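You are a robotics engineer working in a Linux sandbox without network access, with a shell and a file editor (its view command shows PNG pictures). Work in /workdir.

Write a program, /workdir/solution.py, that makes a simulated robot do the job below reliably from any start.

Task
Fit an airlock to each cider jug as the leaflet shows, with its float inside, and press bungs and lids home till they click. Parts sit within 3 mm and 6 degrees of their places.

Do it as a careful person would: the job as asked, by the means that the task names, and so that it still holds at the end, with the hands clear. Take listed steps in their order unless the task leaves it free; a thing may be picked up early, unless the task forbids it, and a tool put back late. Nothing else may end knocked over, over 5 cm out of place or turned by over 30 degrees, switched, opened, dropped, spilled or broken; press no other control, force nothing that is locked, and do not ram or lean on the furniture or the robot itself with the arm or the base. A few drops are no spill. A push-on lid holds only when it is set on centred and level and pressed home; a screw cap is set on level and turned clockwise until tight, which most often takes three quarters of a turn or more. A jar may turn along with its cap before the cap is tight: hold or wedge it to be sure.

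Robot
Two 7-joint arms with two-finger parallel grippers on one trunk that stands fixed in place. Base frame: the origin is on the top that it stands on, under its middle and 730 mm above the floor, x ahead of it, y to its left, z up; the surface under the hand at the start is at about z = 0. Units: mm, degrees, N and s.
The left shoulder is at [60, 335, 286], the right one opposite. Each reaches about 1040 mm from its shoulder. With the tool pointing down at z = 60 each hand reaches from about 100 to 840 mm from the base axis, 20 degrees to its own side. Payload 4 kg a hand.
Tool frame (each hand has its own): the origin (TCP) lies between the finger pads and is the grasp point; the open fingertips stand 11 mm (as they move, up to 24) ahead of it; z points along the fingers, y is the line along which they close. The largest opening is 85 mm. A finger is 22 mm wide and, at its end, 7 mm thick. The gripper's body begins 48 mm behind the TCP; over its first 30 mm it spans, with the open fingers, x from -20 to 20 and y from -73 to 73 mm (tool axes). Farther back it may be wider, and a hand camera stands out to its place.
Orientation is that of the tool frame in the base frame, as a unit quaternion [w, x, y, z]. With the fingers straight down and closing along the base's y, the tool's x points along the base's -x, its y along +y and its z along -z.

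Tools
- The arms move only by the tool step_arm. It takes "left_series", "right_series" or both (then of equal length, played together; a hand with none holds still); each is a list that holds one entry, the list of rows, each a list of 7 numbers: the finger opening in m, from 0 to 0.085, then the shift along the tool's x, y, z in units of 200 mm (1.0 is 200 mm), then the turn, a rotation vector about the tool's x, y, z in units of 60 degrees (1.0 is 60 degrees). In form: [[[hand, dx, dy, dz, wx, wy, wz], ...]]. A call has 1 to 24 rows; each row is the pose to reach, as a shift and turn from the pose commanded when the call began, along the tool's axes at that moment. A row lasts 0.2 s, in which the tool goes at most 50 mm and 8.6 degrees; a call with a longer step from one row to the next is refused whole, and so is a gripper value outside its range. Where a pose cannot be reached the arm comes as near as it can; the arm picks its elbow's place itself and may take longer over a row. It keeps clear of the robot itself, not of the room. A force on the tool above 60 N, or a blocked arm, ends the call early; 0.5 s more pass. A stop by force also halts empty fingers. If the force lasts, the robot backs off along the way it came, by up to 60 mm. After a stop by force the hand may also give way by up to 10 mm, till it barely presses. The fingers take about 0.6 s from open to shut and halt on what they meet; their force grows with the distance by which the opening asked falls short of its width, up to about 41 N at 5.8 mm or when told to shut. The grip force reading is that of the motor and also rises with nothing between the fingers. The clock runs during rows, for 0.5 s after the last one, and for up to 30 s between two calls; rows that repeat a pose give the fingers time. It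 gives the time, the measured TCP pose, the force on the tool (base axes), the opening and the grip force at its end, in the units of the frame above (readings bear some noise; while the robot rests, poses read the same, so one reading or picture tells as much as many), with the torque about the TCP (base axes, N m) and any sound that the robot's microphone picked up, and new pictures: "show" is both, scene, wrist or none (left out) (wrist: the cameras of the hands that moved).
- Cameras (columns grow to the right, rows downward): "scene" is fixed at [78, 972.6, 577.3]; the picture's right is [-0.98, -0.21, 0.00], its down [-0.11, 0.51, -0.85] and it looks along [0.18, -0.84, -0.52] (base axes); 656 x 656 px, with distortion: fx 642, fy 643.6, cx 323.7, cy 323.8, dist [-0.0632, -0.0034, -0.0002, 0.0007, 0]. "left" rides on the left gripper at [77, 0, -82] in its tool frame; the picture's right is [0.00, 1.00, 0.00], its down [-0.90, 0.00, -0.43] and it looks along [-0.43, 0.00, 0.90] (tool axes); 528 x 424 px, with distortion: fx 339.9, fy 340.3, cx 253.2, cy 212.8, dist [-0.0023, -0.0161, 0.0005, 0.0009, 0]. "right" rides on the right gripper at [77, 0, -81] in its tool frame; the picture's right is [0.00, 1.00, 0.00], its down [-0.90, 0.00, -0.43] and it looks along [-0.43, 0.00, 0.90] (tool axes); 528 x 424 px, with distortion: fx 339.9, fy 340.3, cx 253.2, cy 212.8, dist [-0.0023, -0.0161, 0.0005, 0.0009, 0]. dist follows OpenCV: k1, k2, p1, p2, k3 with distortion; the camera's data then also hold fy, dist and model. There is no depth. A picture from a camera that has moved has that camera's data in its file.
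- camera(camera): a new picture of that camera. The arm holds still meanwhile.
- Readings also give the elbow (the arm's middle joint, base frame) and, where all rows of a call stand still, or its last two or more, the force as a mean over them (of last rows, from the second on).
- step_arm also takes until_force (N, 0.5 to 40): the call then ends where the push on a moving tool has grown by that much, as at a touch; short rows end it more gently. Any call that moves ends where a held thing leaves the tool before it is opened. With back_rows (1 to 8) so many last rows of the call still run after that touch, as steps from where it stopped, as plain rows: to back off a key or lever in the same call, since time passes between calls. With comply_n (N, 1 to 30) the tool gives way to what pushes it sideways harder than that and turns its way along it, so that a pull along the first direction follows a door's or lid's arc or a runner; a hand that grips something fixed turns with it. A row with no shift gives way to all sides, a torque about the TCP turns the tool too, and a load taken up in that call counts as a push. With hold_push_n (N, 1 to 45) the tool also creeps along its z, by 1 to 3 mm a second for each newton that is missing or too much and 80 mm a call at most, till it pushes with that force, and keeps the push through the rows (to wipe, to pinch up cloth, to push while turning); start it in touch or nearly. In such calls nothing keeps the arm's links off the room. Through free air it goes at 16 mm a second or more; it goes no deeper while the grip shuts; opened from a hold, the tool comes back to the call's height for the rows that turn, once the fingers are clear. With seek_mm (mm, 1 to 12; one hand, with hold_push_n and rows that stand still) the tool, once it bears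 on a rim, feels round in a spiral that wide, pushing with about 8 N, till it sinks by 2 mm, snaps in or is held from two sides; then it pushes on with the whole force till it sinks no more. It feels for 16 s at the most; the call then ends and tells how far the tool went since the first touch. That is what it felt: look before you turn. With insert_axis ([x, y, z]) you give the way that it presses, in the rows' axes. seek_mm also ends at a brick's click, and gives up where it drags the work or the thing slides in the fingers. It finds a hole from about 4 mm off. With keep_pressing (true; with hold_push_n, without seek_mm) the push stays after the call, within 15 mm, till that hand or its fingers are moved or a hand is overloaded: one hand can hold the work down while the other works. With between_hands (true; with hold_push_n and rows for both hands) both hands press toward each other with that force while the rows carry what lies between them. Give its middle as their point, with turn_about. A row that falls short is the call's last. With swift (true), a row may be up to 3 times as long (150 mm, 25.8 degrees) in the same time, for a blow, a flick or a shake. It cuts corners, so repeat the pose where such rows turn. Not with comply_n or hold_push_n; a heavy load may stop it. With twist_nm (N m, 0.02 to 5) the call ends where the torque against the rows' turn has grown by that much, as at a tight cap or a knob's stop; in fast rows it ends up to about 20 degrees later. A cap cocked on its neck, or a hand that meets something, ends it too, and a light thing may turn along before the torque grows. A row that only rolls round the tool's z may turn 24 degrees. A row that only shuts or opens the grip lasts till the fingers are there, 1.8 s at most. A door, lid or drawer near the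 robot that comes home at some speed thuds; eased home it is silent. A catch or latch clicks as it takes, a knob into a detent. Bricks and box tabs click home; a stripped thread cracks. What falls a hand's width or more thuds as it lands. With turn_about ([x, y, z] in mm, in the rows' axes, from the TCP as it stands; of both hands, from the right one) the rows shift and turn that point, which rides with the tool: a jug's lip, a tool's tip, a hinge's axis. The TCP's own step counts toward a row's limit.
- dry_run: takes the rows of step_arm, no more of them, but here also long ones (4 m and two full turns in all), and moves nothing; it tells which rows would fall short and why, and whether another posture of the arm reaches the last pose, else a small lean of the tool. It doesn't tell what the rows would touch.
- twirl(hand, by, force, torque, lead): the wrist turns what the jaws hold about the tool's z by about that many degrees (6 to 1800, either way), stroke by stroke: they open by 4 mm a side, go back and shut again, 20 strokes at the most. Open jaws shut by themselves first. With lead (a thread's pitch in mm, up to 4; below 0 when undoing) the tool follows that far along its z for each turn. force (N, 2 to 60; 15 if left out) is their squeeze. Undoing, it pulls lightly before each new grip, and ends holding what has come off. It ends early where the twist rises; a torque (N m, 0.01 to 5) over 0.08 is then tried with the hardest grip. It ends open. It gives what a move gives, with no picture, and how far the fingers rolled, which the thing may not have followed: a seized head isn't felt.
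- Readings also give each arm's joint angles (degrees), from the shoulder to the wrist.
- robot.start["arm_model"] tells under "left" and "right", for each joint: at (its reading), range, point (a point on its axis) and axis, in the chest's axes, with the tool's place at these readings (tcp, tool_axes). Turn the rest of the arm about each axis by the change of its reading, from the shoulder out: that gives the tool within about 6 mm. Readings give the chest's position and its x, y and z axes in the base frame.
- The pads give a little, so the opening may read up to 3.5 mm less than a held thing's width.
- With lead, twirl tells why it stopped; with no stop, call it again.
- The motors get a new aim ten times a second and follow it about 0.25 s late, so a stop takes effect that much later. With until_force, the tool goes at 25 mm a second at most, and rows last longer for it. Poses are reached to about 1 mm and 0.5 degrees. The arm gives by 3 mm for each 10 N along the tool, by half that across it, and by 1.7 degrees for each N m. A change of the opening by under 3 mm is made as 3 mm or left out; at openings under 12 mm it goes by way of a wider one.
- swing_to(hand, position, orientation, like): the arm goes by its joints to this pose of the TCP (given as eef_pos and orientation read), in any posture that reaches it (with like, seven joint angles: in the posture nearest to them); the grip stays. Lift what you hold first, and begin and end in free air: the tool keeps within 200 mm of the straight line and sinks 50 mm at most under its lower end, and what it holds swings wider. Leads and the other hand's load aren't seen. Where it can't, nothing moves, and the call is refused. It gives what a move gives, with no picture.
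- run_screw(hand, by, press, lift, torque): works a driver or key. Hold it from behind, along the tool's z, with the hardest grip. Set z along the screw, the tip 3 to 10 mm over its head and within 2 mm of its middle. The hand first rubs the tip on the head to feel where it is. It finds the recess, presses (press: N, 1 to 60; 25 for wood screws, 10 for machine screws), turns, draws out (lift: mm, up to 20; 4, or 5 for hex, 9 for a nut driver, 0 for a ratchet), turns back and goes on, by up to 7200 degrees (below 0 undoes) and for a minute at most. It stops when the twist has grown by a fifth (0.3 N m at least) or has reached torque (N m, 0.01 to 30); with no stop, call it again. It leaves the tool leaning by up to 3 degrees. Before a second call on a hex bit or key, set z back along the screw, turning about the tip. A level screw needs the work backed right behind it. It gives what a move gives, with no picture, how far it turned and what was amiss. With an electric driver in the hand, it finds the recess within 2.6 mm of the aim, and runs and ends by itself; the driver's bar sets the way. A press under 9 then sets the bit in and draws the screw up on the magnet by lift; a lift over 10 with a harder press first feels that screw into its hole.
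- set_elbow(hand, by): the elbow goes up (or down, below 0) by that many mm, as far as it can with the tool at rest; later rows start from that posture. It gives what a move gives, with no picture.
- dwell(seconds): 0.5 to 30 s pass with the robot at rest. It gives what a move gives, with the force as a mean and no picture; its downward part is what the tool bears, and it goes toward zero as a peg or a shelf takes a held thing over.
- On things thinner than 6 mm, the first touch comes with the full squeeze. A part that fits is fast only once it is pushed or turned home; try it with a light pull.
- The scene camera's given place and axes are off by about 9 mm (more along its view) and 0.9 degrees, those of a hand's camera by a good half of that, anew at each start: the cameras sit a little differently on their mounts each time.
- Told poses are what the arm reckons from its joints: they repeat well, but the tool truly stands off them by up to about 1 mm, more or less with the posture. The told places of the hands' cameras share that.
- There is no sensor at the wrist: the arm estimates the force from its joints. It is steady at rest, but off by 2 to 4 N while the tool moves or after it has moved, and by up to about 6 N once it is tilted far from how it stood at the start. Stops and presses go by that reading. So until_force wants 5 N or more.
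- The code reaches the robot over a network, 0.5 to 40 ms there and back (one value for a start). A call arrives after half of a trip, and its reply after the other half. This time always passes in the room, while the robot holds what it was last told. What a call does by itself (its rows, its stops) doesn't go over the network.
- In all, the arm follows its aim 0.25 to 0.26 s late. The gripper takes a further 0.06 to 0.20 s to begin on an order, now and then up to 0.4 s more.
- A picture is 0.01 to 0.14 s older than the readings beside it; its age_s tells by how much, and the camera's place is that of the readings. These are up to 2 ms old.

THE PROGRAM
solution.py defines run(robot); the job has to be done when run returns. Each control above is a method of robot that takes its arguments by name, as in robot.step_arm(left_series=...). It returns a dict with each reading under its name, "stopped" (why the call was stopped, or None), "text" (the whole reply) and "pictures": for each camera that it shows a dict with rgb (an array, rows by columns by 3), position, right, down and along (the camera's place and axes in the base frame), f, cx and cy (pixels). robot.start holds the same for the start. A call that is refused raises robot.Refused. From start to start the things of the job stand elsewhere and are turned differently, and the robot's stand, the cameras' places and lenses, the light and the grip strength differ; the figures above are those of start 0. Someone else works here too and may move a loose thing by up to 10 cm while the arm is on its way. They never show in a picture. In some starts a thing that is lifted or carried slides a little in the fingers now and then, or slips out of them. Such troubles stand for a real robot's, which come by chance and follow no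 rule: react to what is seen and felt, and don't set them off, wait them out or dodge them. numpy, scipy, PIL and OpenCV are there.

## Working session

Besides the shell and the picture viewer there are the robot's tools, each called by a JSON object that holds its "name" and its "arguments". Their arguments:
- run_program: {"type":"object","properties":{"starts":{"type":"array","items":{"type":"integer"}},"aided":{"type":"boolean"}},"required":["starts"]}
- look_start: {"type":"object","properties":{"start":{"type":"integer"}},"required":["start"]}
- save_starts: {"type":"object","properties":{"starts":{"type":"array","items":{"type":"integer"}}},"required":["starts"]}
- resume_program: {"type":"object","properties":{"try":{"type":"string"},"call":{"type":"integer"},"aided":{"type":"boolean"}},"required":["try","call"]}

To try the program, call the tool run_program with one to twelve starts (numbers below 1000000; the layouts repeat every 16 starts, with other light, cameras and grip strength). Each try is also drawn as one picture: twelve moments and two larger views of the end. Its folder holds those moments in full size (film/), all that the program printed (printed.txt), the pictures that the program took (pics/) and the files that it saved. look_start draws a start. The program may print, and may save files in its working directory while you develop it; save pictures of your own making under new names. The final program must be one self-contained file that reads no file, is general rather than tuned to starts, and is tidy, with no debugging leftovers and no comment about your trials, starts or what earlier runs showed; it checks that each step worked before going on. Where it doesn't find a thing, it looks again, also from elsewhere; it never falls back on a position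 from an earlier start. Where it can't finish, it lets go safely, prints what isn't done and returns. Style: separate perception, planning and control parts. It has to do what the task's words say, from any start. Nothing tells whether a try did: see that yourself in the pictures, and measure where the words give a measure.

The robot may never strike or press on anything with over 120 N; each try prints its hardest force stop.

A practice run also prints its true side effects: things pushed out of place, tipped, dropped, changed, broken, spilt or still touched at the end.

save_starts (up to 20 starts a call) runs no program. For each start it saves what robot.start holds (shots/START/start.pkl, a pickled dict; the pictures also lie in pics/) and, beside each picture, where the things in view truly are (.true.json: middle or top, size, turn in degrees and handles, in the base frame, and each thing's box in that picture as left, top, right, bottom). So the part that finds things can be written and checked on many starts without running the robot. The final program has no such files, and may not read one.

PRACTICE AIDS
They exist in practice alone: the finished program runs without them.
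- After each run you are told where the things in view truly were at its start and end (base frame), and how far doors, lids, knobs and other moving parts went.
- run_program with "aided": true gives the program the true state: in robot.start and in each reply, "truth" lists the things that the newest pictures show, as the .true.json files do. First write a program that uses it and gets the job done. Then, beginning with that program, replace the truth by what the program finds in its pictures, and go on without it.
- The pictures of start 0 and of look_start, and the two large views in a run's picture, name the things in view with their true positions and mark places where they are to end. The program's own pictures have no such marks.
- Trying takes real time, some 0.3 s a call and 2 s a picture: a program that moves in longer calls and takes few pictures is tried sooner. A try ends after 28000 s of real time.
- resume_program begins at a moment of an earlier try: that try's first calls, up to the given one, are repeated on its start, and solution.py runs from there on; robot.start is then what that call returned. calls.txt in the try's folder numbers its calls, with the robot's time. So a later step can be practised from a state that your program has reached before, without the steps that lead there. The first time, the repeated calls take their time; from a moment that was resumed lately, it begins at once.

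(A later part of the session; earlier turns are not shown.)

{"name": "run_program", "arguments": {"starts": [32,33,34,35,36,37,38,39,41,44,45,46], "aided": true}}

```text
start 32: the program ran to its end; ended at 952 s after 456 calls; force stops 0; side effects: none; picture: runs/013_start32/film.png
truly, at the start (base frame, mm): cider carrier middle [269.0, 180.0, 76.0], turned -87.0 degrees; airlock body middle [474.0, 476.0, 16.0], turned -82.0 degrees; airlock float middle [204.0, 537.0, 27.0], turned -88.0 degrees; airlock body middle [286.0, 484.0, 58.0], turned -88.0 degrees; airlock float middle [206.0, 482.0, 27.0], turned -88.0 degrees; airlock body middle [383.0, 390.0, 45.0], turned -94.0 degrees; airlock float middle [208.0, 427.0, 27.0], turned -88.0 degrees; bored bung middle [217.0, -29.0, 23.0], turned 148.0 degrees; airlock lid middle [305.0, -40.0, 15.0], turned -90.0 degrees; bored bung middle [245.0, -95.0, 23.0], turned -90.0 degrees; airlock lid middle [340.0, -95.0, 15.0], turned -90.0 degrees; bored bung middle [191.0, -153.0, 23.0], turned 83.0 degrees; airlock lid middle [345.0, -266.0, 6.0], turned -63.0 degrees; airlock board middle [266.0, 484.0, 23.0], turned -88.0 degrees; airlock leaflet middle [538.0, 240.0, 133.0], turned -96.0 degrees; bung board middle [270.0, -95.0, 5.0], turned -90.0 degrees
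truly, at the end (base frame, mm): cider carrier middle [269.0, 180.0, 76.0], turned -87.0 degrees; airlock body middle [335.0, -330.0, -663.0], turned 0.0 degrees; airlock float middle [204.0, 537.0, 27.0], turned -88.0 degrees; airlock body middle [269.0, 180.0, 178.0], turned -100.0 degrees; airlock float middle [206.0, 482.0, 27.0], turned -88.0 degrees; airlock body middle [264.0, 280.0, 178.0], turned -106.0 degrees; airlock float middle [208.0, 427.0, 27.0], turned -88.0 degrees; bored bung middle [264.0, 280.0, 152.0], turned 151.0 degrees; airlock lid middle [305.0, -40.0, 15.0], turned -90.0 degrees; bored bung middle [269.0, 180.0, 152.0], turned -87.0 degrees; airlock lid middle [340.0, -95.0, 15.0], turned -90.0 degrees; bored bung middle [275.0, 80.0, 152.0], turned 86.0 degrees; airlock lid middle [345.0, -266.0, 6.0], turned -63.0 degrees; airlock board middle [266.0, 484.0, 23.0], turned -88.0 degrees
99.7] False
[831.2 #401 v105] update props {'carrier': ([269.0, 180.0], 0.7), 'rack': ([266.0, 484.0], 0.58), 'board': ([269.0, -95.0], 0.69), 'bench': ([450.0, 551.0], 0.64), 'leaflet': ([440.0, 250.0], 0.6)}
      float [204 537  27] t0 0.61 | float [206 482  27] t0 0.59 | float [208 427  27] t0 0.54 | lid [340 -95  15] t0 0.81 | lid [ 345 -267    6] t0 0.74 | lid [305 -40  15] t0 0.73
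[831.2 #401 v105] HAND_OVER
[840.1 #403 v106]    inhand s0.44 d [ 0. -0. -0.] turn 0.1 tilt 90.0 err [-0.2  0.8  0.2] tilt 90 w 8.8 28.4
[846.6 #406 v107]    refit FAIL body [379.8 -45.1 400.3] t89.5 s0.45 err [-0.2  0.9  0.3] tilt 90 moved [-0.   0.   0.1] col 0.00
Setback: the body isn't where it was.
[848.2 #408 v107] LOOK AROUND [379.8 -45.2 400.2] False
[868.9 #419 v111] update props {'carrier': ([269.0, 180.0], 0.7), 'rack': ([266.0, 484.0], 0.58), 'board': ([269.0, -95.0], 0.69), 'bench': ([450.0, 551.0], 0.64), 'leaflet': ([440.0, 250.0], 0.6)}
      float [204 537  27] t0 0.61 | float [206 482  27] t0 0.59 | float [208 427  27] t0 0.54 | lid [340 -95  15] t0 0.81 | lid [ 345 -266    6] t0 0.74 | lid [305 -40  15] t0 0.71
[868.9 #419 v111] HAND_OVER
[877.7 #421 v112]    inhand s0.44 d [ 0. -0. -0.] turn 0.0 tilt 90.0 err [0.1 0.8 0.1] tilt 90 w 8.8 28.1
[884.2 #424 v113]    refit FAIL body [380.2 -45.3 400.5] t89.4 s0.50 err [ 0.2 -0.3  0.5] tilt 90 moved [ 0.  -0.1  0.4] col 0.00
Setback: the body isn't where it was.
[885.8 #426 v113] LOOK AROUND [380.1 -45.2 400.1] False
[906.7 #437 v117] update props {'carrier': ([269.0, 180.0], 0.7), 'rack': ([266.0, 484.0], 0.58), 'board': ([269.0, -95.0], 0.69), 'bench': ([450.0, 551.0], 0.64), 'leaflet': ([440.0, 250.0], 0.6)}
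      float [204 537  27] t0 0.61 | float [206 482  27] t0 0.59 | float [208 427  27] t0 0.54 | lid [340 -95  15] t0 0.81 | lid [ 345 -266    6] t0 0.75 | lid [304 -40  15] t0 0.69
[906.7 #437 v117] HAND_OVER
[915.0 #439 v118]    inhand s0.44 d [ 0. -0. -0.] turn 0.0 tilt 90.0 err [-0.5  0.6  0.3] tilt 90 w 8.8 28.0
[921.5 #442 v119]    refit FAIL body [379.3 -45.4 400.5] t89.5 s0.46 err [-0.7  0.6  0.5] tilt 90 moved [-0.2  0.   0.2] col 0.00
Setback: the body isn't where it was.
[921.5 #442 v119] SET_DOWN
[939.9 #450 v119]    heard thud f [-2.1 -0.7 -0.5]
Not done: 1 x body, 3 x float, 3 x lid.
VERDICT BAD  bu:0/0/t0 bo:0/0/t0 !!fl:157/-164/t0 !!li:323/-205/t0 bu:0/0/t0 bo:0/0/t0 !!fl:254/-164/t0 !!li:223/-205/t0 bu:1/0/t0 !!bo:100/0/t0 !!fl:353/-164/t0 !!li:124/-205/t0
[951.4 #455 v119] END cpu 143

start 33: the program ran to its end; ended at 933 s after 445 calls; force stops 0; side effects: none; picture: runs/013_start33/film.png
truly, at the start (base frame, mm): cider carrier middle [277.0, 246.0, 76.0], turned -77.0 degrees; airlock body middle [407.0, 719.0, 17.0], turned 176.0 degrees; airlock float middle [260.0, 580.0, 27.0], turned -90.0 degrees; airlock body middle [522.0, 545.0, 17.0], turned 89.0 degrees; airlock float middle [260.0, 525.0, 27.0], turned -90.0 degrees; airlock body middle [436.0, 483.0, 45.0], turned 26.0 degrees; airlock float middle [260.0, 470.0, 27.0], turned -90.0 degrees; bored bung middle [260.0, 10.0, 23.0], turned -90.0 degrees; airlock lid middle [355.0, 10.0, 15.0], turned -90.0 degrees; bored bung middle [295.0, -45.0, 23.0], turned -90.0 degrees; airlock lid middle [376.0, -46.0, 15.0], turned 95.0 degrees; bored bung middle [207.0, -142.0, 14.0], turned 45.0 degrees; airlock lid middle [356.0, -179.0, 6.0], turned 52.0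 degrees; bung board middle [320.0, -45.0, 5.0], turned -90.0 degrees; airlock board middle [320.0, 525.0, 23.0], turned -90.0 degrees; airlock leaflet middle [573.0, 228.0, 133.0], turned -88.0 degrees
truly, at the end (base frame, mm): cider carrier middle [277.0, 246.0, 76.0], turned -77.0 degrees; airlock body middle [300.0, 148.0, 178.0], turned 75.0 degrees; airlock float middle [260.0, 580.0, 27.0], turned -90.0 degrees; airlock body middle [476.0, -360.0, 17.0], turned 0.0 degrees; airlock float middle [260.0, 525.0, 27.0], turned -90.0 degrees; airlock body middle [277.0, 246.0, 178.0], turned -21.0 degrees; airlock float middle [260.0, 470.0, 27.0], turned -90.0 degrees; bored bung middle [277.0, 246.0, 152.0], turned -77.0 degrees; airlock lid middle [355.0, 10.0, 15.0], turned -90.0 degrees; bored bung middle [255.0, 343.0, 152.0], turned -47.0 degrees; airlock lid middle [376.0, -46.0, 15.0], turned 95.0 degrees; bored bung middle [300.0, 148.0, 152.0], turned 58.0 degrees; airlock lid middle [356.0, -179.0, 6.0], turned 52.0 degrees; airlock board middle [320.0, 525.0, 23.0], turned -90.0 degrees
r': ([277.0, 245.0], 0.75), 'rack': ([320.0, 525.0], 0.68), 'board': ([319.0, -46.0], 0.71), 'bench': ([498.0, 600.0], 0.64), 'leaflet': ([475.0, 224.0], 0.66)}
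      body [479  50  45] t0 0.31 | float [260 525  27] t0 0.65 | float [260 470  27] t0 0.62 | float [260 580  27] t0 0.61 | lid [377 -47  15] t0 0.82 | lid [ 357 -180    6] t0 0.82 | lid [355   9  15] t0 0.71
[813.8 #389 v101] HAND_OVER
[822.4 #391 v102]    inhand s0.45 d [-0. -0.  0.] turn 0.1 tilt 90.4 err [0.2 0.2 0.1] tilt 90 w 9.0 30.0
[829.4 #394 v103]    refit FAIL body [360.9 -40.2 400.8] t90.1 s0.34 err [-0.1  0.8  0.8] tilt 90 moved [-0.3  0.6  0.7] col 0.00
Setback: the body isn't where it was.
[830.9 #396 v103] LOOK AROUND [361.2 -40.8 400.1] False
[853.5 #408 v107] update props {'carrier': ([277.0, 245.0], 0.75), 'rack': ([320.0, 525.0], 0.68), 'board': ([319.0, -46.0], 0.71), 'bench': ([498.0, 600.0], 0.64), 'leaflet': ([475.0, 224.0], 0.66)}
      body [ 314 -115   45] t0 0.30 | float [260 525  27] t0 0.65 | float [260 470  27] t0 0.62 | float [260 580  27] t0 0.61 | lid [377 -47  15] t0 0.82 | lid [ 357 -180    6] t0 0.82 | lid [355   9  15] t0 0.71
[853.5 #408 v107] HAND_OVER
[860.4 #410 v108]    inhand s0.46 d [-0.  -0.   0.1] turn 0.1 tilt 89.8 err [ 0.4  0.7 -0.9] tilt 89 w 9.0 29.4
[867.5 #413 v109]    refit FAIL body [360.7 -40.9 401. ] t89.5 s0.47 err [-0.3  1.1  0. ] tilt 89 moved [-0.7  0.3  0.9] col 0.00
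Setback: the body isn't where it was.
[869.0 #415 v109] LOOK AROUND [361.4 -41.3 400.1] False
[891.3 #427 v113] update props {'carrier': ([277.0, 245.0], 0.75), 'rack': ([320.0, 525.0], 0.68), 'board': ([319.0, -46.0], 0.71), 'bench': ([498.0, 600.0], 0.64), 'leaflet': ([475.0, 224.0], 0.66)}
      body [ 314 -115   45] t0 0.30 | float [260 525  27] t0 0.65 | float [260 470  27] t0 0.62 | float [260 580  27] t0 0.61 | lid [377 -47  15] t0 0.82 | lid [ 357 -180    6] t0 0.82 | lid [355   9  15] t0 0.71
[891.3 #427 v113] HAND_OVER
[898.6 #429 v114]    inhand s0.44 d [-0. -0.  0.] turn 0.1 tilt 89.9 err [ 0.1 -0.  -0.8] tilt 89 w 9.0 29.5
[905.7 #432 v115]    refit FAIL body [361.1 -41.1 400.5] t89.9 s0.21 err [ 0.1 -0.1 -0.5] tilt 89 moved [ 0.  -0.1  0.3] col 0.00
Setback: the body isn't where it was.
[905.7 #432 v115] SET_DOWN
Not done: 1 x body, 3 x float, 3 x lid.
VERDICT BAD  bu:1/0/t0 !!bo:100/0/t0 !!fl:127/-164/t0 !!li:348/-205/t0 bu:0/0/t0 bo:0/0/t0 !!fl:225/-164/t0 !!li:249/-205/t0 bu:1/0/t0 bo:1/0/t0 !!fl:324/-164/t0 !!li:149/-205/t0
[933.1 #444 v115] END cpu 137

start 34: the program ran to its end; ended at 832 s after 436 calls; force stops 0; side effects: none; picture: runs/013_start34/film.png
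truly, at the start (base frame, mm): cider carrier middle [329.0, 236.0, 76.0], turned -88.0 degrees; airlock body middle [429.0, 474.0, 45.0], turned -149.0 degrees; airlock float middle [264.0, 570.0, 27.0], turned -93.0 degrees; airlock body middle [340.0, 510.0, 58.0], turned -93.0 degrees; airlock float middle [438.0, 622.0, 18.0], turned 132.0 degrees; airlock body middle [436.0, 532.0, 45.0], turned 76.0 degrees; airlock float middle [257.0, 460.0, 27.0], turned -93.0 degrees; bored bung middle [255.0, 0.0, 23.0], turned -89.0 degrees; airlock lid middle [350.0, 2.0, 15.0], turned -89.0 degrees; bored bung middle [292.0, -54.0, 23.0], turned -89.0 degrees; airlock lid middle [387.0, -52.0, 15.0], turned -89.0 degrees; bored bung middle [195.0, -71.0, 17.0], turned -62.0 degrees; airlock lid middle [332.0, -144.0, 13.0], turned 35.0 degrees; airlock board middle [320.0, 512.0, 23.0], turned -93.0 degrees; airlock leaflet middle [588.0, 217.0, 133.0], turned -85.0 degrees; bung board middle [317.0, -54.0, 5.0], turned -89.0 degrees
truly, at the end (base frame, mm): cider carrier middle [329.0, 236.0, 76.0], turned -88.0 degrees; airlock body middle [332.0, 136.0, 178.0], turned -147.0 degrees; airlock body middle [327.0, 335.0, 178.0], turned -153.0 degrees; airlock body middle [329.0, 235.0, 178.0], turned 63.0 degrees; bored bung middle [327.0, 336.0, 152.0], turned -12.0 degrees; airlock lid middle [332.0, 136.0, 220.0], turned -87.0 degrees; bored bung middle [329.0, 236.0, 152.0], turned -88.0 degrees; airlock lid middle [329.0, 235.0, 220.0], turned -72.0 degrees; bored bung middle [332.0, 136.0, 152.0], turned -7.0 degrees; airlock lid middle [327.0, 335.0, 220.0], turned 22.0 degrees; airlock board middle [320.0, 512.0, 23.0], turned -93.0 degrees
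720.5 #371 v83]    inhand s0.63 d [ 0.3  0.  -0.1] turn 0.3 tilt 0.6 err [0.1 0.6 0.7] tilt 0 w 38.3 19.3
[728.7 #377 v85]    inhand s0.54 d [ 0.1  0.  -0.1] turn 0.2 tilt 0.2 err [-0.4 -0.3  0.6] tilt 0 w 38.3 19.6
[728.7 #377 v85]    refit  body [331.3 136.  177.8] t0.2 s0.67 err [-0.7  0.  -0.2] tilt 0 moved [-0.4 -0.1  0.4] col 0.96
[728.7 #377 v85]    seat [331.2 136.1 213.8] vs nominal [-0.3  0.3 -0.2]
[738.7 #381 v85]    stopped stopped in row 23 (left hand): the force on the tool [331.1 136.2 240.1] f [-2.7  1.1  1.1] w 38.3 20.1
[738.7 #381 v85]    lowered: foot [-0.1 -0.5  2.1] f [-2.7  1.1  1.1] [ 33.   8.  -2. 111.   0.  61.  53.]
[747.6 #387 v87]    refit  lid [330.7 135.8 222.2] t0.7 s0.72 err [-0.3  0.8  1.2] tilt 0 moved [-0.8 -0.   2.2] col 0.90
[756.5 #392 v87]    stopped stopped in row 8 (left hand): the force on the tool  [331.9 135.7 251.2] f [-2.3  1.4  2.4] w 0.0 30.6
[761.0 #396 v87]    heard snap f [-4.1  2.7 16.6]
[763.2 #397 v87]    pressed left True top [331.6 135.9 250.4]
[763.2 #397 v87] ERRAND lid [ 331.2 -143.2   13. ] t23 left jug 100 cost 0.27 lean 0 tilt 23 open+18 [66. 66.  0. 52.  9. 84. 35.]
[771.3 #402 v88]    refit  lid [ 331.6 -142.8   13.2] t24.2 s0.63 err [-0.4  1.2  0.2] tilt 24 moved [0.4 0.4 0.2] col 0.87
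[780.4 #407 v89]    inhand s0.56 d [ 0.  -0.  -0.1] turn 0.1 tilt 24.6 err [-0.6 -0.2  0.1] tilt 24 w 38.0 20.0
[791.2 #413 v91]    inhand s0.71 d [ 0.  -0.  -0.1] turn 0.1 tilt 0.1 err [0.1 0.3 0.5] tilt 1 w 38.0 19.5
[791.2 #413 v91]    refit  body [326.2 335.6 177.4] t0.2 s0.66 err [-0.8  0.6 -0.6] tilt 0 moved [-0.1  0.1 -0. ] col 0.94
[791.2 #413 v91]    seat [326.2 335.8 213.4] vs nominal [-0.  -0.  -0.6]
[800.8 #417 v91]    stopped stopped in row 22 (left hand): the force on the tool [327.1 336.  240. ] f [-1.8 -0.2  2.5] w 38.0 19.3
[800.8 #417 v91]    lowered: foot [0.9 0.1 2.4] f [-1.8 -0.2  2.5] [ -1.  -1.   0. 121.  -0.  60. 120.]
[809.2 #423 v93]    refit  lid [326.7 335.9 221.6] t0.3 s0.79 err [-0.3 -0.1  0.6] tilt 0 moved [0.5 0.1 1.6] col 0.85
[817.9 #428 v93]    stopped stopped in row 8 (left hand): the force on the tool  [326.3 335.7 251.1] f [-0.9 -1.3  0.6] w 0.0 31.2
[821.3 #431 v93]    heard snap f [-5.4 -0.2 13. ]
[823.4 #432 v93]    pressed left True top [326.2 335.8 250.4]
All three airlocks are fitted.
VERDICT BAD  bu:1/0/t0 bo:2/0/t0 !!fl:140/99/tNone li:2/0/t0 bu:0/0/t0 bo:1/0/t0 !!fl:140/99/tNone li:1/0/t0 bu:0/0/t0 bo:0/0/t0 !!fl:140/99/tNone li:0/0/t0
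[832.4 #435 v93] END cpu 78

start 35: the program ran to its end; ended at 920 s after 439 calls; force stops 0; side effects: none; picture: runs/013_start35/film.png
truly, at the start (base frame, mm): cider carrier middle [289.0, 239.0, 76.0], turned -95.0 degrees; airlock body middle [386.0, 624.0, 45.0], turned -5.0 degrees; airlock float middle [260.0, 580.0, 27.0], turned -90.0 degrees; airlock body middle [340.0, 525.0, 58.0], turned -90.0 degrees; airlock float middle [260.0, 525.0, 27.0], turned -90.0 degrees; airlock body middle [509.0, 558.0, 16.0], turned -89.0 degrees; airlock float middle [445.0, 458.0, 10.0], turned 90.0 degrees; bored bung middle [247.0, 14.0, 23.0], turned -86.0 degrees; airlock lid middle [321.0, -22.0, 15.0], turned -110.0 degrees; bored bung middle [254.0, -62.0, 23.0], turned -175.0 degrees; airlock lid middle [387.0, -7.0, 15.0], turned 104.0 degrees; bored bung middle [249.0, -149.0, 17.0], turned 131.0 degrees; airlock lid middle [321.0, -112.0, 15.0], turned -106.0 degrees; bung board middle [310.0, -37.0, 5.0], turned -86.0 degrees; airlock board middle [320.0, 525.0, 23.0], turned -90.0 degrees; airlock leaflet middle [593.0, 221.0, 133.0], turned -92.0 degrees
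truly, at the end (base frame, mm): cider carrier middle [289.0, 239.0, 76.0], turned -95.0 degrees; airlock body middle [298.0, 338.0, 178.0], turned -11.0 degrees; airlock float middle [260.0, 580.0, 27.0], turned -90.0 degrees; airlock body middle [289.0, 239.0, 178.0], turned -126.0 degrees; airlock float middle [260.0, 525.0, 27.0], turned -90.0 degrees; airlock body middle [332.0, -320.0, 17.0], turned 135.0 degrees; bored bung middle [289.0, 239.0, 152.0], turned -16.0 degrees; airlock lid middle [321.0, -22.0, 15.0], turned -110.0 degrees; bored bung middle [279.0, 139.0, 152.0], turned -165.0 degrees; airlock lid middle [387.0, -7.0, 15.0], turned 104.0 degrees; bored bung middle [298.0, 338.0, 152.0], turned -96.0 degrees; airlock lid middle [321.0, -112.0, 15.0], turned -106.0 degrees; airlock board middle [320.0, 525.0, 23.0], turned -90.0 degrees
truly, parts that move: shaker start button slides from 0 (shut) to 4 (open) mm: -0 at the start, -0 to -0 on the way, -0 at the end
False
[802.5 #383 v101] update props {'carrier': ([289.0, 239.0], 0.73), 'rack': ([320.0, 525.0], 0.58), 'board': ([310.0, -37.0], 0.71), 'bench': ([498.0, 600.0], 0.62), 'leaflet': ([495.0, 225.0], 0.74)}
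      float [445 459  11] t89 0.75 | float [260 580  27] t0 0.59 | float [260 525  27] t0 0.55 | lid [322 -22  15] t0 0.73 | lid [ 321 -112   15] t0 0.72 | lid [388  -7  15] t0 0.69
[802.5 #383 v101] HAND_OVER
[812.0 #385 v102]    inhand s0.40 d [-0.  0. -0.] turn 0.0 tilt 90.0 err [ 0.   0.8 -0.1] tilt 90 w 8.8 29.5
[818.5 #388 v103]    refit FAIL body [379.8 -45.1 400.2] t89.3 s0.47 err [-0.2  0.9  1.2] tilt 90 moved [-0.2  0.1  0.4] col 0.00
Setback: the body isn't where it was.
[820.1 #390 v103] LOOK AROUND [380.1 -45.2 399.9] False
[839.4 #401 v107] update props {'carrier': ([289.0, 239.0], 0.73), 'rack': ([320.0, 525.0], 0.58), 'board': ([310.0, -37.0], 0.71), 'bench': ([498.0, 600.0], 0.62), 'leaflet': ([495.0, 225.0], 0.74)}
      body [275  61  17] t90 0.22 | float [445 459  11] t89 0.75 | float [260 580  27] t0 0.59 | float [260 525  27] t0 0.55 | lid [322 -22  15] t0 0.73 | lid [ 321 -112   15] t0 0.72 | lid [388  -7  15] t0 0.69
[839.4 #401 v107] HAND_OVER
[848.9 #403 v108]    inhand s0.42 d [-0.  0. -0.] turn 0.0 tilt 90.2 err [-0.2  0.1  0. ] tilt 90 w 8.8 29.4
[855.5 #406 v109]    refit FAIL body [380.3 -44.7 400.3] t89.7 s0.51 err [0.3 1.3 0.3] tilt 90 moved [0.5 0.2 0.3] col 0.00
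Setback: the body isn't where it was.
[857.0 #408 v109] LOOK AROUND [379.8 -44.9 400. ] False
[876.3 #419 v113] update props {'carrier': ([289.0, 239.0], 0.73), 'rack': ([320.0, 525.0], 0.58), 'board': ([310.0, -37.0], 0.71), 'bench': ([498.0, 600.0], 0.62), 'leaflet': ([495.0, 225.0], 0.74)}
      body [275  61  17] t90 0.22 | float [445 459  11] t89 0.75 | float [260 580  27] t0 0.59 | float [260 525  27] t0 0.55 | lid [322 -22  15] t0 0.73 | lid [ 321 -112   15] t0 0.71 | lid [388  -7  15] t0 0.69
[876.3 #419 v113] HAND_OVER
[885.3 #421 v114]    inhand s0.40 d [-0.  0.  0.] turn 0.0 tilt 90.1 err [0.5 0.8 0.8] tilt 90 w 8.8 28.9
[891.8 #424 v115]    refit FAIL body [380.  -45.1 399.9] t90.1 s0.47 err [1.  0.9 0.9] tilt 90 moved [0.4 0.1 0.1] col 0.00
Setback: the body isn't where it was.
[891.8 #424 v115] SET_DOWN
Not done: 1 x body, 3 x float, 3 x lid.
VERDICT BAD  bu:1/0/t0 bo:1/0/t0 !!fl:190/-164/t0 !!li:357/-205/t0 bu:0/0/t0 bo:0/0/t0 !!fl:287/-164/t0 !!li:263/-205/t0 bu:1/0/t0 !!bo:100/0/t0 !!fl:386/-164/t0 !!li:166/-205/t0
[920.1 #438 v115] END cpu 148

start 36: the program ran to its end; ended at 434 s after 228 calls; force stops 0; side effects: none; picture: runs/013_start36/film.png
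truly, at the start (base frame, mm): cider carrier middle [221.0, 204.0, 76.0], turned -99.0 degrees; airlock body middle [319.0, 552.0, 58.0], turned -89.0 degrees; airlock body middle [275.0, 501.0, 58.0], turned -89.0 degrees; airlock float middle [389.0, 467.0, 18.0], turned -91.0 degrees; airlock body middle [371.0, 574.0, 45.0], turned -122.0 degrees; airlock float middle [196.0, 445.0, 27.0], turned -89.0 degrees; bored bung middle [222.0, -30.0, 23.0], turned 165.0 degrees; airlock lid middle [305.0, -40.0, 15.0], turned -90.0 degrees; bored bung middle [245.0, -95.0, 23.0], turned -90.0 degrees; airlock lid middle [340.0, -95.0, 15.0], turned -90.0 degrees; bored bung middle [372.0, -40.0, 23.0], turned 10.0 degrees; airlock lid middle [366.0, -179.0, 12.0], turned 23.0 degrees; airlock board middle [255.0, 501.0, 23.0], turned -89.0 degrees; airlock leaflet middle [545.0, 157.0, 133.0], turned -88.0 degrees; bung board middle [270.0, -95.0, 5.0], turned -90.0 degrees
truly, at the end (base frame, mm): cider carrier middle [221.0, 204.0, 76.0], turned -99.0 degrees; airlock body middle [221.0, 204.0, 178.0], turned -114.0 degrees; airlock float middle [194.0, 555.0, 27.0], turned -89.0 degrees; airlock body middle [275.0, 501.0, 58.0], turned -89.0 degrees; airlock float middle [389.0, 467.0, 18.0], turned -91.0 degrees; airlock body middle [371.0, 574.0, 45.0], turned -122.0 degrees; airlock float middle [196.0, 445.0, 27.0], turned -89.0 degrees; bored bung middle [221.0, 204.0, 152.0], turned 171.0 degrees; airlock lid middle [305.0, -40.0, 15.0], turned -90.0 degrees; bored bung middle [237.0, 303.0, 152.0], turned -129.0 degrees; airlock lid middle [340.0, -95.0, 15.0], turned -90.0 degrees; bored bung middle [205.0, 105.0, 152.0], turned 30.0 degrees; airlock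 lid middle [367.0, -179.0, 12.0], turned 23.0 degrees
 24.   0. 123.  -0.  33. -19.]
[349.7 #165 v32]    refit  body [319.1 551.3  57.9] t0.0 s0.63 err [ 0.1 -0.7 -0.1] tilt 0 moved [-0.6 -0.6 -0.1] col 0.93
[358.4 #170 v33]    inhand s0.61 d [-1.1 -0.1  0.2] turn 0.0 tilt 0.4 err [-0.5 -1.2 -0.7] tilt 0 w 32.8 27.8
[369.1 #177 v35]    inhand s0.46 d [-0.1 -0.1  0.1] turn 0.2 tilt 0.1 err [-0.3 -0.3 -0.4] tilt 1 w 32.8 27.7
[369.1 #177 v35]    refit  bung [220.5 203.8 152.2] t0.6 s0.52 err [-0.5 -0.2  0.2] tilt 0 moved [-0.1  0.1  1.5] col 0.87
[369.1 #177 v35]    seat [220.6 203.9 133.6] vs nominal [-0.3 -0.1  0.6]
[379.7 #182 v35]    lowered: foot [-0.  -0.8 -0.7] f [-1.   0.1  3.1] [ 44.  -8.   6. 132.   1.  56. -74.]
[389.6 #189 v37]    refit  body [220.9 203.9 178.6] t0.7 s0.65 err [-0.1 -0.1  0.6] tilt 0 moved [-0.1 -0.   0.6] col 0.83
[389.6 #189 v37] ERRAND body [275.2 500.4  58. ] t0 left jug -100 cost 0.36 lean 0 tilt 0 open+18 [ -38.   18.    0.  135.   -0.   28. -142.]
Setback: the left arm has no way to [275. 500. 163.].
[402.6 #195 v37] ERRAND body [275.2 500.4  58. ] t0 left jug -100 cost 0.37 lean 0 tilt 0 open+18 [ -38.   18.    0.  135.   -0.   28. -142.]
Setback: the left arm has no way to [275. 500. 163.].
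[410.6 #200 v37] ERRAND body [371.1 573.9  45. ] t0 left jug 100 cost 0.29 lean 0 tilt 0 open+18 [-38.  30.   0. 114.  -0.  36.  23.]
Setback: the left arm didn't get there: None.
[415.3 #204 v37] LOOK AROUND [ 83.2 159.4 555.4] False
Setback: the left arm didn't get there: None.
[417.7 #207 v37] LOOK AROUND [ 83.2 159.4 555.3] False
Setback: the left arm didn't get there: None.
[420.1 #210 v37] LOOK AROUND [ 83.2 159.4 555.3] False
Setback: the left arm didn't get there: None.
[422.5 #213 v37] LOOK AROUND [ 83.2 159.4 555.3] False
Setback: the left arm didn't get there: None.
[424.9 #216 v37] LOOK AROUND [ 83.2 159.4 555.3] False
Setback: the left arm didn't get there: None.
[427.3 #219 v37] LOOK AROUND [ 83.2 159.4 555.3] False
Setback: the left arm didn't get there: None.
[429.7 #222 v37] LOOK AROUND [ 83.2 159.4 555.3] False
Setback: the left arm didn't get there: None.
[432.1 #225 v37] LOOK AROUND [ 83.2 159.4 555.3] False
Setback: the left arm didn't get there: None.
The left arm stays where it is: the left arm didn't get there: None.
Not done: 2 x body, 3 x float, 3 x lid.
VERDICT BAD  bu:0/0/t0 !!bo:100/0/t0 !!fl:148/-164/t0 !!li:350/-205/t0 bu:0/0/t0 bo:0/0/t0 !!fl:242/-164/t0 !!li:258/-205/t0 bu:0/0/t0 !!bo:100/0/t0 !!fl:340/-164/t0 !!li:176/-205/t0
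[433.7 #227 v37] END cpu 47

start 37: the program ran to its end; ended at 889 s after 462 calls; force stops 0; side effects: none; picture: runs/013_start37/film.png
truly, at the start (base frame, mm): cider carrier middle [216.0, 231.0, 76.0], turned -91.0 degrees; airlock body middle [322.0, 532.0, 45.0], turned -91.0 degrees; airlock float middle [149.0, 601.0, 27.0], turned -93.0 degrees; airlock body middle [226.0, 542.0, 58.0], turned -93.0 degrees; airlock float middle [146.0, 546.0, 27.0], turned -93.0 degrees; airlock body middle [327.0, 591.0, 45.0], turned 142.0 degrees; airlock float middle [208.0, 428.0, 18.0], turned 179.0 degrees; bored bung middle [186.0, 5.0, 23.0], turned -75.0 degrees; airlock lid middle [248.0, 2.0, 15.0], turned -87.0 degrees; bored bung middle [191.0, -56.0, 23.0], turned -87.0 degrees; airlock lid middle [286.0, -51.0, 15.0], turned -87.0 degrees; bored bung middle [115.0, -88.0, 23.0], turned 171.0 degrees; airlock lid middle [270.0, -142.0, 13.0], turned -20.0 degrees; airlock leaflet middle [469.0, 135.0, 133.0], turned -93.0 degrees; bung board middle [216.0, -55.0, 5.0], turned -87.0 degrees; airlock board middle [206.0, 543.0, 23.0], turned -93.0 degrees
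truly, at the end (base frame, mm): cider carrier middle [216.0, 231.0, 76.0], turned -91.0 degrees; airlock body middle [214.0, 131.0, 178.0], turned 97.0 degrees; airlock body middle [218.0, 331.0, 178.0], turned -94.0 degrees; airlock body middle [216.0, 231.0, 178.0], turned 146.0 degrees; bored bung middle [218.0, 331.0, 152.0], turned -31.0 degrees; airlock lid middle [218.0, 331.0, 220.0], turned 32.0 degrees; bored bung middle [216.0, 231.0, 152.0], turned -76.0 degrees; airlock lid middle [214.0, 131.0, 220.0], turned -104.0 degrees; bored bung middle [213.0, 131.0, 152.0], turned -130.0 degrees; airlock lid middle [216.0, 231.0, 220.0], turned 63.0 degrees; airlock board middle [206.0, 543.0, 23.0], turned -93.0 degrees

[765.0 #389 v78]    refit  lid [ 269.5 -141.5   13.6] t25.5 s0.62 err [-0.5  0.5  0.6] tilt 25 moved [-0.   0.7  0.2] col 0.84
[773.9 #394 v79]    inhand s0.59 d [-0.8 -0.   0. ] turn 0.0 tilt 25.6 err [ 0.  -0.6  0.7] tilt 25 w 37.6 21.7
[783.9 #400 v81]    inhand s0.59 d [-0.  0.  0.] turn 0.1 tilt 0.3 err [-0.3  0.1  0.6] tilt 1 w 37.6 20.8
[783.9 #400 v81]    refit  body [215.3 230.9 177.8] t0.5 s0.71 err [-0.7 -0.1 -0.2] tilt 0 moved [-0.   0.1  0.5] col 0.96
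[783.9 #400 v81]    seat [215.  231.  213.8] vs nominal [-0.9  0.3 -0.2]
[793.4 #404 v81]    stopped stopped in row 22 (left hand): the force on the tool [215.7 230.8 240.3] f [-1.5  2.1  0.2] w 37.6 20.9
[793.4 #404 v81]    lowered: foot [-0.   0.   2.2] f [-1.5  2.1  0.2] [ 35. -13.   2. 131.   1.  62. -17.]
[803.7 #410 v83]    refit  lid [215.  231.1 222. ] t0.2 s0.73 err [-0.   0.1  1. ] tilt 0 moved [-0.9  0.4  2. ] col 0.84
[809.7 #414 v83]    stopped stopped in row 8 (left hand): the force on the tool  [215.6 230.5 251.2] f [-0.1  1.6  0. ] w 0.0 34.0
[815.3 #419 v83]    heard snap f [-4.7  2.5 23.8]
[817.4 #420 v83]    pressed left True top [215.8 230.7 250.4]
[817.4 #420 v83] ERRAND lid [248.2   1.6  15. ] t0 left jug 100 cost 0.36 lean 0 tilt 0 open+18 [ 60.  36.   0. 119.  -0.  25. -15.]
[826.3 #425 v84]    refit  lid [247.8   2.1  15.1] t0.0 s0.65 err [-0.2  0.1  0.1] tilt 0 moved [-0.4  0.5  0.1] col 0.82
[835.0 #430 v85]    inhand s0.61 d [-0.4 -0.  -0.1] turn 0.3 tilt 0.5 err [-0.9  0.   0.1] tilt 0 w 38.0 21.1
[844.8 #436 v87]    inhand s0.55 d [ 0.2  0.  -0.1] turn 0.2 tilt 0.2 err [ 0.2 -0.2  0.7] tilt 1 w 38.0 21.0
[844.8 #436 v87]    refit  body [218.3 330.1 178.2] t0.3 s0.70 err [ 0.3 -0.9  0.2] tilt 0 moved [ 0.3 -0.2  0.9] col 0.94
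[844.8 #436 v87]    seat [218.1 330.1 214.2] vs nominal [-0.1 -0.6  0.2]
[854.1 #440 v87]    lowered: foot [-0.2 -0.2  1.2] f [0.  1.7 4.1] [ 10. -18.   7. 134.   2.  64. -78.]
[865.3 #447 v89]    refit  lid [218.2 329.8 221.5] t0.6 s0.62 err [ 0.2 -0.2  0.5] tilt 0 moved [ 0.  -0.9  1.5] col 0.89
[876.5 #453 v89]    stopped stopped in row 8 (left hand): the force on the tool  [219.2 330.6 251.3] f [0.8 1.5 1.3] w 0.0 34.0
[881.0 #457 v89]    heard snap f [-3.2  1.  19.1]
[883.1 #458 v89]    pressed left True top [218.2 330.7 250.4]
All three airlocks are fitted.
VERDICT BAD  bu:0/0/t0 bo:0/0/t0 !!fl:140/99/tNone li:0/0/t0 bu:0/0/t0 bo:0/0/t0 !!fl:140/99/tNone li:0/0/t0 bu:1/0/t0 bo:0/0/t0 !!fl:140/99/tNone li:0/0/t0
[889.1 #461 v89] END cpu 68

start 38: the program ran to its end; ended at 1039 s after 527 calls; force stops 0; side effects: none; picture: runs/013_start38/film.png
truly, at the start (base frame, mm): cider carrier middle [303.0, 243.0, 76.0], turned -90.0 degrees; airlock body middle [385.0, 575.0, 58.0], turned -90.0 degrees; airlock float middle [260.0, 580.0, 27.0], turned -90.0 degrees; airlock body middle [374.0, 345.0, 16.0], turned 11.0 degrees; airlock float middle [260.0, 525.0, 27.0], turned -90.0 degrees; airlock body middle [433.0, 521.0, 45.0], turned 127.0 degrees; airlock float middle [439.0, 426.0, 18.0], turned 141.0 degrees; bored bung middle [246.0, 32.0, 23.0], turned -22.0 degrees; airlock lid middle [355.0, 10.0, 15.0], turned -90.0 degrees; bored bung middle [269.0, -33.0, 23.0], turned 93.0 degrees; airlock lid middle [390.0, -45.0, 15.0], turned -90.0 degrees; bored bung middle [278.0, -150.0, 17.0], turned -22.0 degrees; airlock lid middle [344.0, -118.0, 15.0], turned 100.0 degrees; bung board middle [320.0, -45.0, 5.0], turned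 -90.0 degrees; airlock leaflet middle [574.0, 262.0, 133.0], turned -90.0 degrees; airlock board middle [320.0, 525.0, 23.0], turned -90.0 degrees
truly, at the end (base frame, mm): cider carrier middle [303.0, 243.0, 76.0], turned -90.0 degrees; airlock body middle [303.0, 243.0, 178.0], turned -111.0 degrees; airlock body middle [304.0, 143.0, 178.0], turned 149.0 degrees; airlock body middle [303.0, 343.0, 178.0], turned 127.0 degrees; bored bung middle [303.0, 343.0, 152.0], turned 8.0 degrees; airlock lid middle [304.0, 143.0, 220.0], turned -112.0 degrees; bored bung middle [303.0, 243.0, 152.0], turned 136.0 degrees; airlock lid middle [303.0, 243.0, 220.0], turned -60.0 degrees; bored bung middle [304.0, 143.0, 152.0], turned -68.0 degrees; airlock lid middle [303.0, 343.0, 220.0], turned 146.0 degrees; airlock board middle [320.0, 525.0, 23.0], turned -90.0 degrees
[919.9 #452 v103]    refit  lid [390.7 -45.5  15. ] t0.0 s0.60 err [ 0.7 -0.5 -0. ] tilt 0 moved [ 0.6  0.2 -0. ] col 0.80
[928.7 #457 v104]    inhand s0.54 d [-0.8  0.   0. ] turn 0.1 tilt 0.0 err [ 0.1 -0.6 -0.2] tilt 0 w 38.5 17.4
[936.9 #463 v106]    inhand s0.58 d [-0.1 -0.1  0. ] turn 0.1 tilt 0.1 err [ 0.6 -0.2  0.6] tilt 0 w 38.5 17.4
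[936.9 #463 v106]    refit  body [304.1 242.4 177.2] t0.7 s0.76 err [ 0.1 -0.6 -0.8] tilt 0 moved [-0.1 -0.3 -0.2] col 0.95
[936.9 #463 v106]    seat [303.6 242.7 213.2] vs nominal [-0.  -0.5 -0.8]
[946.0 #467 v106]    stopped stopped in row 20 (left hand): the force on the tool [304.6 242.7 240.2] f [-0.4  1.9  0.3] w 38.5 17.3
[946.0 #467 v106]    lowered: foot [0.3 0.2 2.6] f [-0.4  1.9  0.3] [ 20.  -2.   0. 122.   0.  60. -20.]
[954.0 #473 v108]    refit  lid [304.  243.1 221.2] t0.4 s0.71 err [-0.   0.1  0.2] tilt 0 moved [ 0.3 -0.1  1.2] col 0.89
[962.4 #478 v108]    stopped stopped in row 9 (left hand): the force on the tool  [304.5 242.9 251.3] f [-1.1  0.8  1.1] w 0.0 25.9
[968.0 #483 v108]    heard snap f [-6.7  2.2 22.9]
[970.1 #484 v108]    pressed left True top [303.7 243.2 250.4]
[970.1 #484 v108] ERRAND lid [355.5   9.1  15. ] t0 left jug -100 cost 0.38 lean 0 tilt 0 open+18 [ 47.  40.   0. 108.  -0.  32.  43.]
[977.4 #489 v109]    refit  lid [355.9   9.2  15. ] t0.0 s0.57 err [ 0.9 -0.8  0. ] tilt 0 moved [0.4 0.1 0. ] col 0.29
[986.1 #494 v110]    inhand s0.65 d [-0.5 -0.  -0. ] turn 0.2 tilt 0.6 err [ 0.2  0.2 -0.1] tilt 0 w 38.5 17.5
[994.0 #500 v112]    inhand s0.61 d [-0.1  0.  -0.1] turn 0.2 tilt 0.3 err [1.3 0.6 0.1] tilt 1 w 38.0 20.8
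[994.0 #500 v112]    refit  body [305.1 142.6 177.9] t0.4 s0.69 err [ 1.1 -0.4 -0.1] tilt 0 moved [ 0.3 -0.2  0.8] col 0.95
[994.0 #500 v112]    seat [304.9 142.8 213.9] vs nominal [ 0.9 -0.3 -0.1]
[1003.6 #504 v112]    lowered: foot [ 0.6 -0.1  1.2] f [1.  0.9 5.1] [ 32.   5.  -5. 115.   0.  60.  67.]
[1012.9 #510 v114]    refit  lid [305.1 143.1 221.1] t0.1 s0.62 err [1.1 0.1 0.1] tilt 0 moved [ 1.2 -0.   1.1] col 0.93
[1022.5 #516 v114]    stopped stopped in row 8 (left hand): the force on the tool  [304.4 143.3 251.3] f [ 0.8 -1.4  1.8] w 0.0 25.8
[1029.3 #522 v114]    heard snap f [-4.4  2.8 28.5]
[1031.5 #523 v114]    pressed left True top [303.9 143.2 250.4]
All three airlocks are fitted.
VERDICT BAD  bu:0/0/t0 bo:0/0/t0 fl:1/0/t0 li:0/0/t0 bu:0/0/t0 bo:0/0/t0 !!fl:99/0/t0 li:0/0/t0 bu:1/0/t0 bo:1/0/t0 !!fl:199/0/t0 li:1/0/t0
[1038.5 #526 v114] END cpu 138

start 39: the program ran to its end; ended at 1050 s after 479 calls; force stops 0; side effects: none; picture: runs/013_start39/film.png
truly, at the start (base frame, mm): cider carrier middle [242.0, -97.0, 76.0], turned -90.0 degrees; airlock body middle [331.0, 94.0, 17.0], turned 82.0 degrees; airlock float middle [303.0, 67.0, 18.0], turned -110.0 degrees; airlock body middle [303.0, 203.0, 58.0], turned -99.0 degrees; airlock float middle [224.0, 215.0, 27.0], turned -99.0 degrees; airlock body middle [415.0, 116.0, 16.0], turned -159.0 degrees; airlock float middle [215.0, 161.0, 27.0], turned -99.0 degrees; bored bung middle [210.0, -340.0, 23.0], turned -90.0 degrees; airlock lid middle [270.0, -306.0, 14.0], turned 77.0 degrees; bored bung middle [245.0, -395.0, 23.0], turned -90.0 degrees; airlock lid middle [340.0, -395.0, 15.0], turned -90.0 degrees; bored bung middle [151.0, -500.0, 17.0],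 turned 5.0 degrees; airlock lid middle [257.0, -528.0, 6.0], turned 126.0 degrees; airlock leaflet middle [546.0, -8.0, 133.0], turned -85.0 degrees; empty cider bottle middle [800.0, -420.0, 220.0], turned 180.0 degrees; bung board middle [270.0, -395.0, 5.0], turned -90.0 degrees
truly, at the end (base frame, mm): cider carrier middle [242.0, -97.0, 76.0], turned -90.0 degrees; airlock body middle [331.0, 94.0, 17.0], turned 82.0 degrees; airlock float middle [303.0, 67.0, 18.0], turned -110.0 degrees; airlock body middle [303.0, 203.0, 58.0], turned -99.0 degrees; airlock float middle [224.0, 215.0, 27.0], turned -99.0 degrees; airlock body middle [415.0, 116.0, 16.0], turned -159.0 degrees; airlock float middle [215.0, 161.0, 27.0], turned -99.0 degrees; bored bung middle [242.0, -97.0, 152.0], turned -22.0 degrees; airlock lid middle [270.0, -306.0, 14.0], turned 77.0 degrees; bored bung middle [243.0, -197.0, 152.0], turned -120.0 degrees; airlock lid middle [340.0, -395.0, 15.0], turned -90.0 degrees; bored bung middle [242.0, 3.0, 152.0], turned -120.0 degrees; airlock lid middle [257.0, -528.0, 6.0], turned 126.0 degrees
truly, parts that move: shaker cradle slides from -8 (shut) to 8 (open) mm: -0 at the start, -0 to -0 on the way, -0 at the end
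 lid [ 341 -395   15] t0 0.79 | lid [ 271 -307   14] t26 0.78 | lid [ 258 -529    6] t0 0.75
[951.4 #435 v139] LOOK AROUND [331.6  93.8  16.5] True
[971.9 #445 v143] update props {'carrier': ([243.0, -97.0], 0.73), 'rack': ([283.0, 206.0], 0.64), 'board': ([270.0, -395.0], 0.75), 'bench': ([450.0, 251.0], 0.72), 'leaflet': ([448.0, -15.0], 0.73)}
      body [415 116  17] t90 0.64 | body [331  94  17] t90 0.62 | body [303 203  58] t0 0.46 | float [304  68  18] t0 0.75 | float [216 161  27] t0 0.52 | float [225 215  27] t0 0.41 | lid [ 341 -395   15] t0 0.79 | lid [ 271 -307   14] t26 0.78 | lid [ 258 -529    6] t0 0.75
[971.9 #445 v143] LOOK AROUND [415.4 115.8  16.5] True
[994.5 #455 v147] update props {'carrier': ([243.0, -97.0], 0.73), 'rack': ([283.0, 206.0], 0.64), 'board': ([270.0, -395.0], 0.75), 'bench': ([450.0, 251.0], 0.72), 'leaflet': ([448.0, -15.0], 0.73)}
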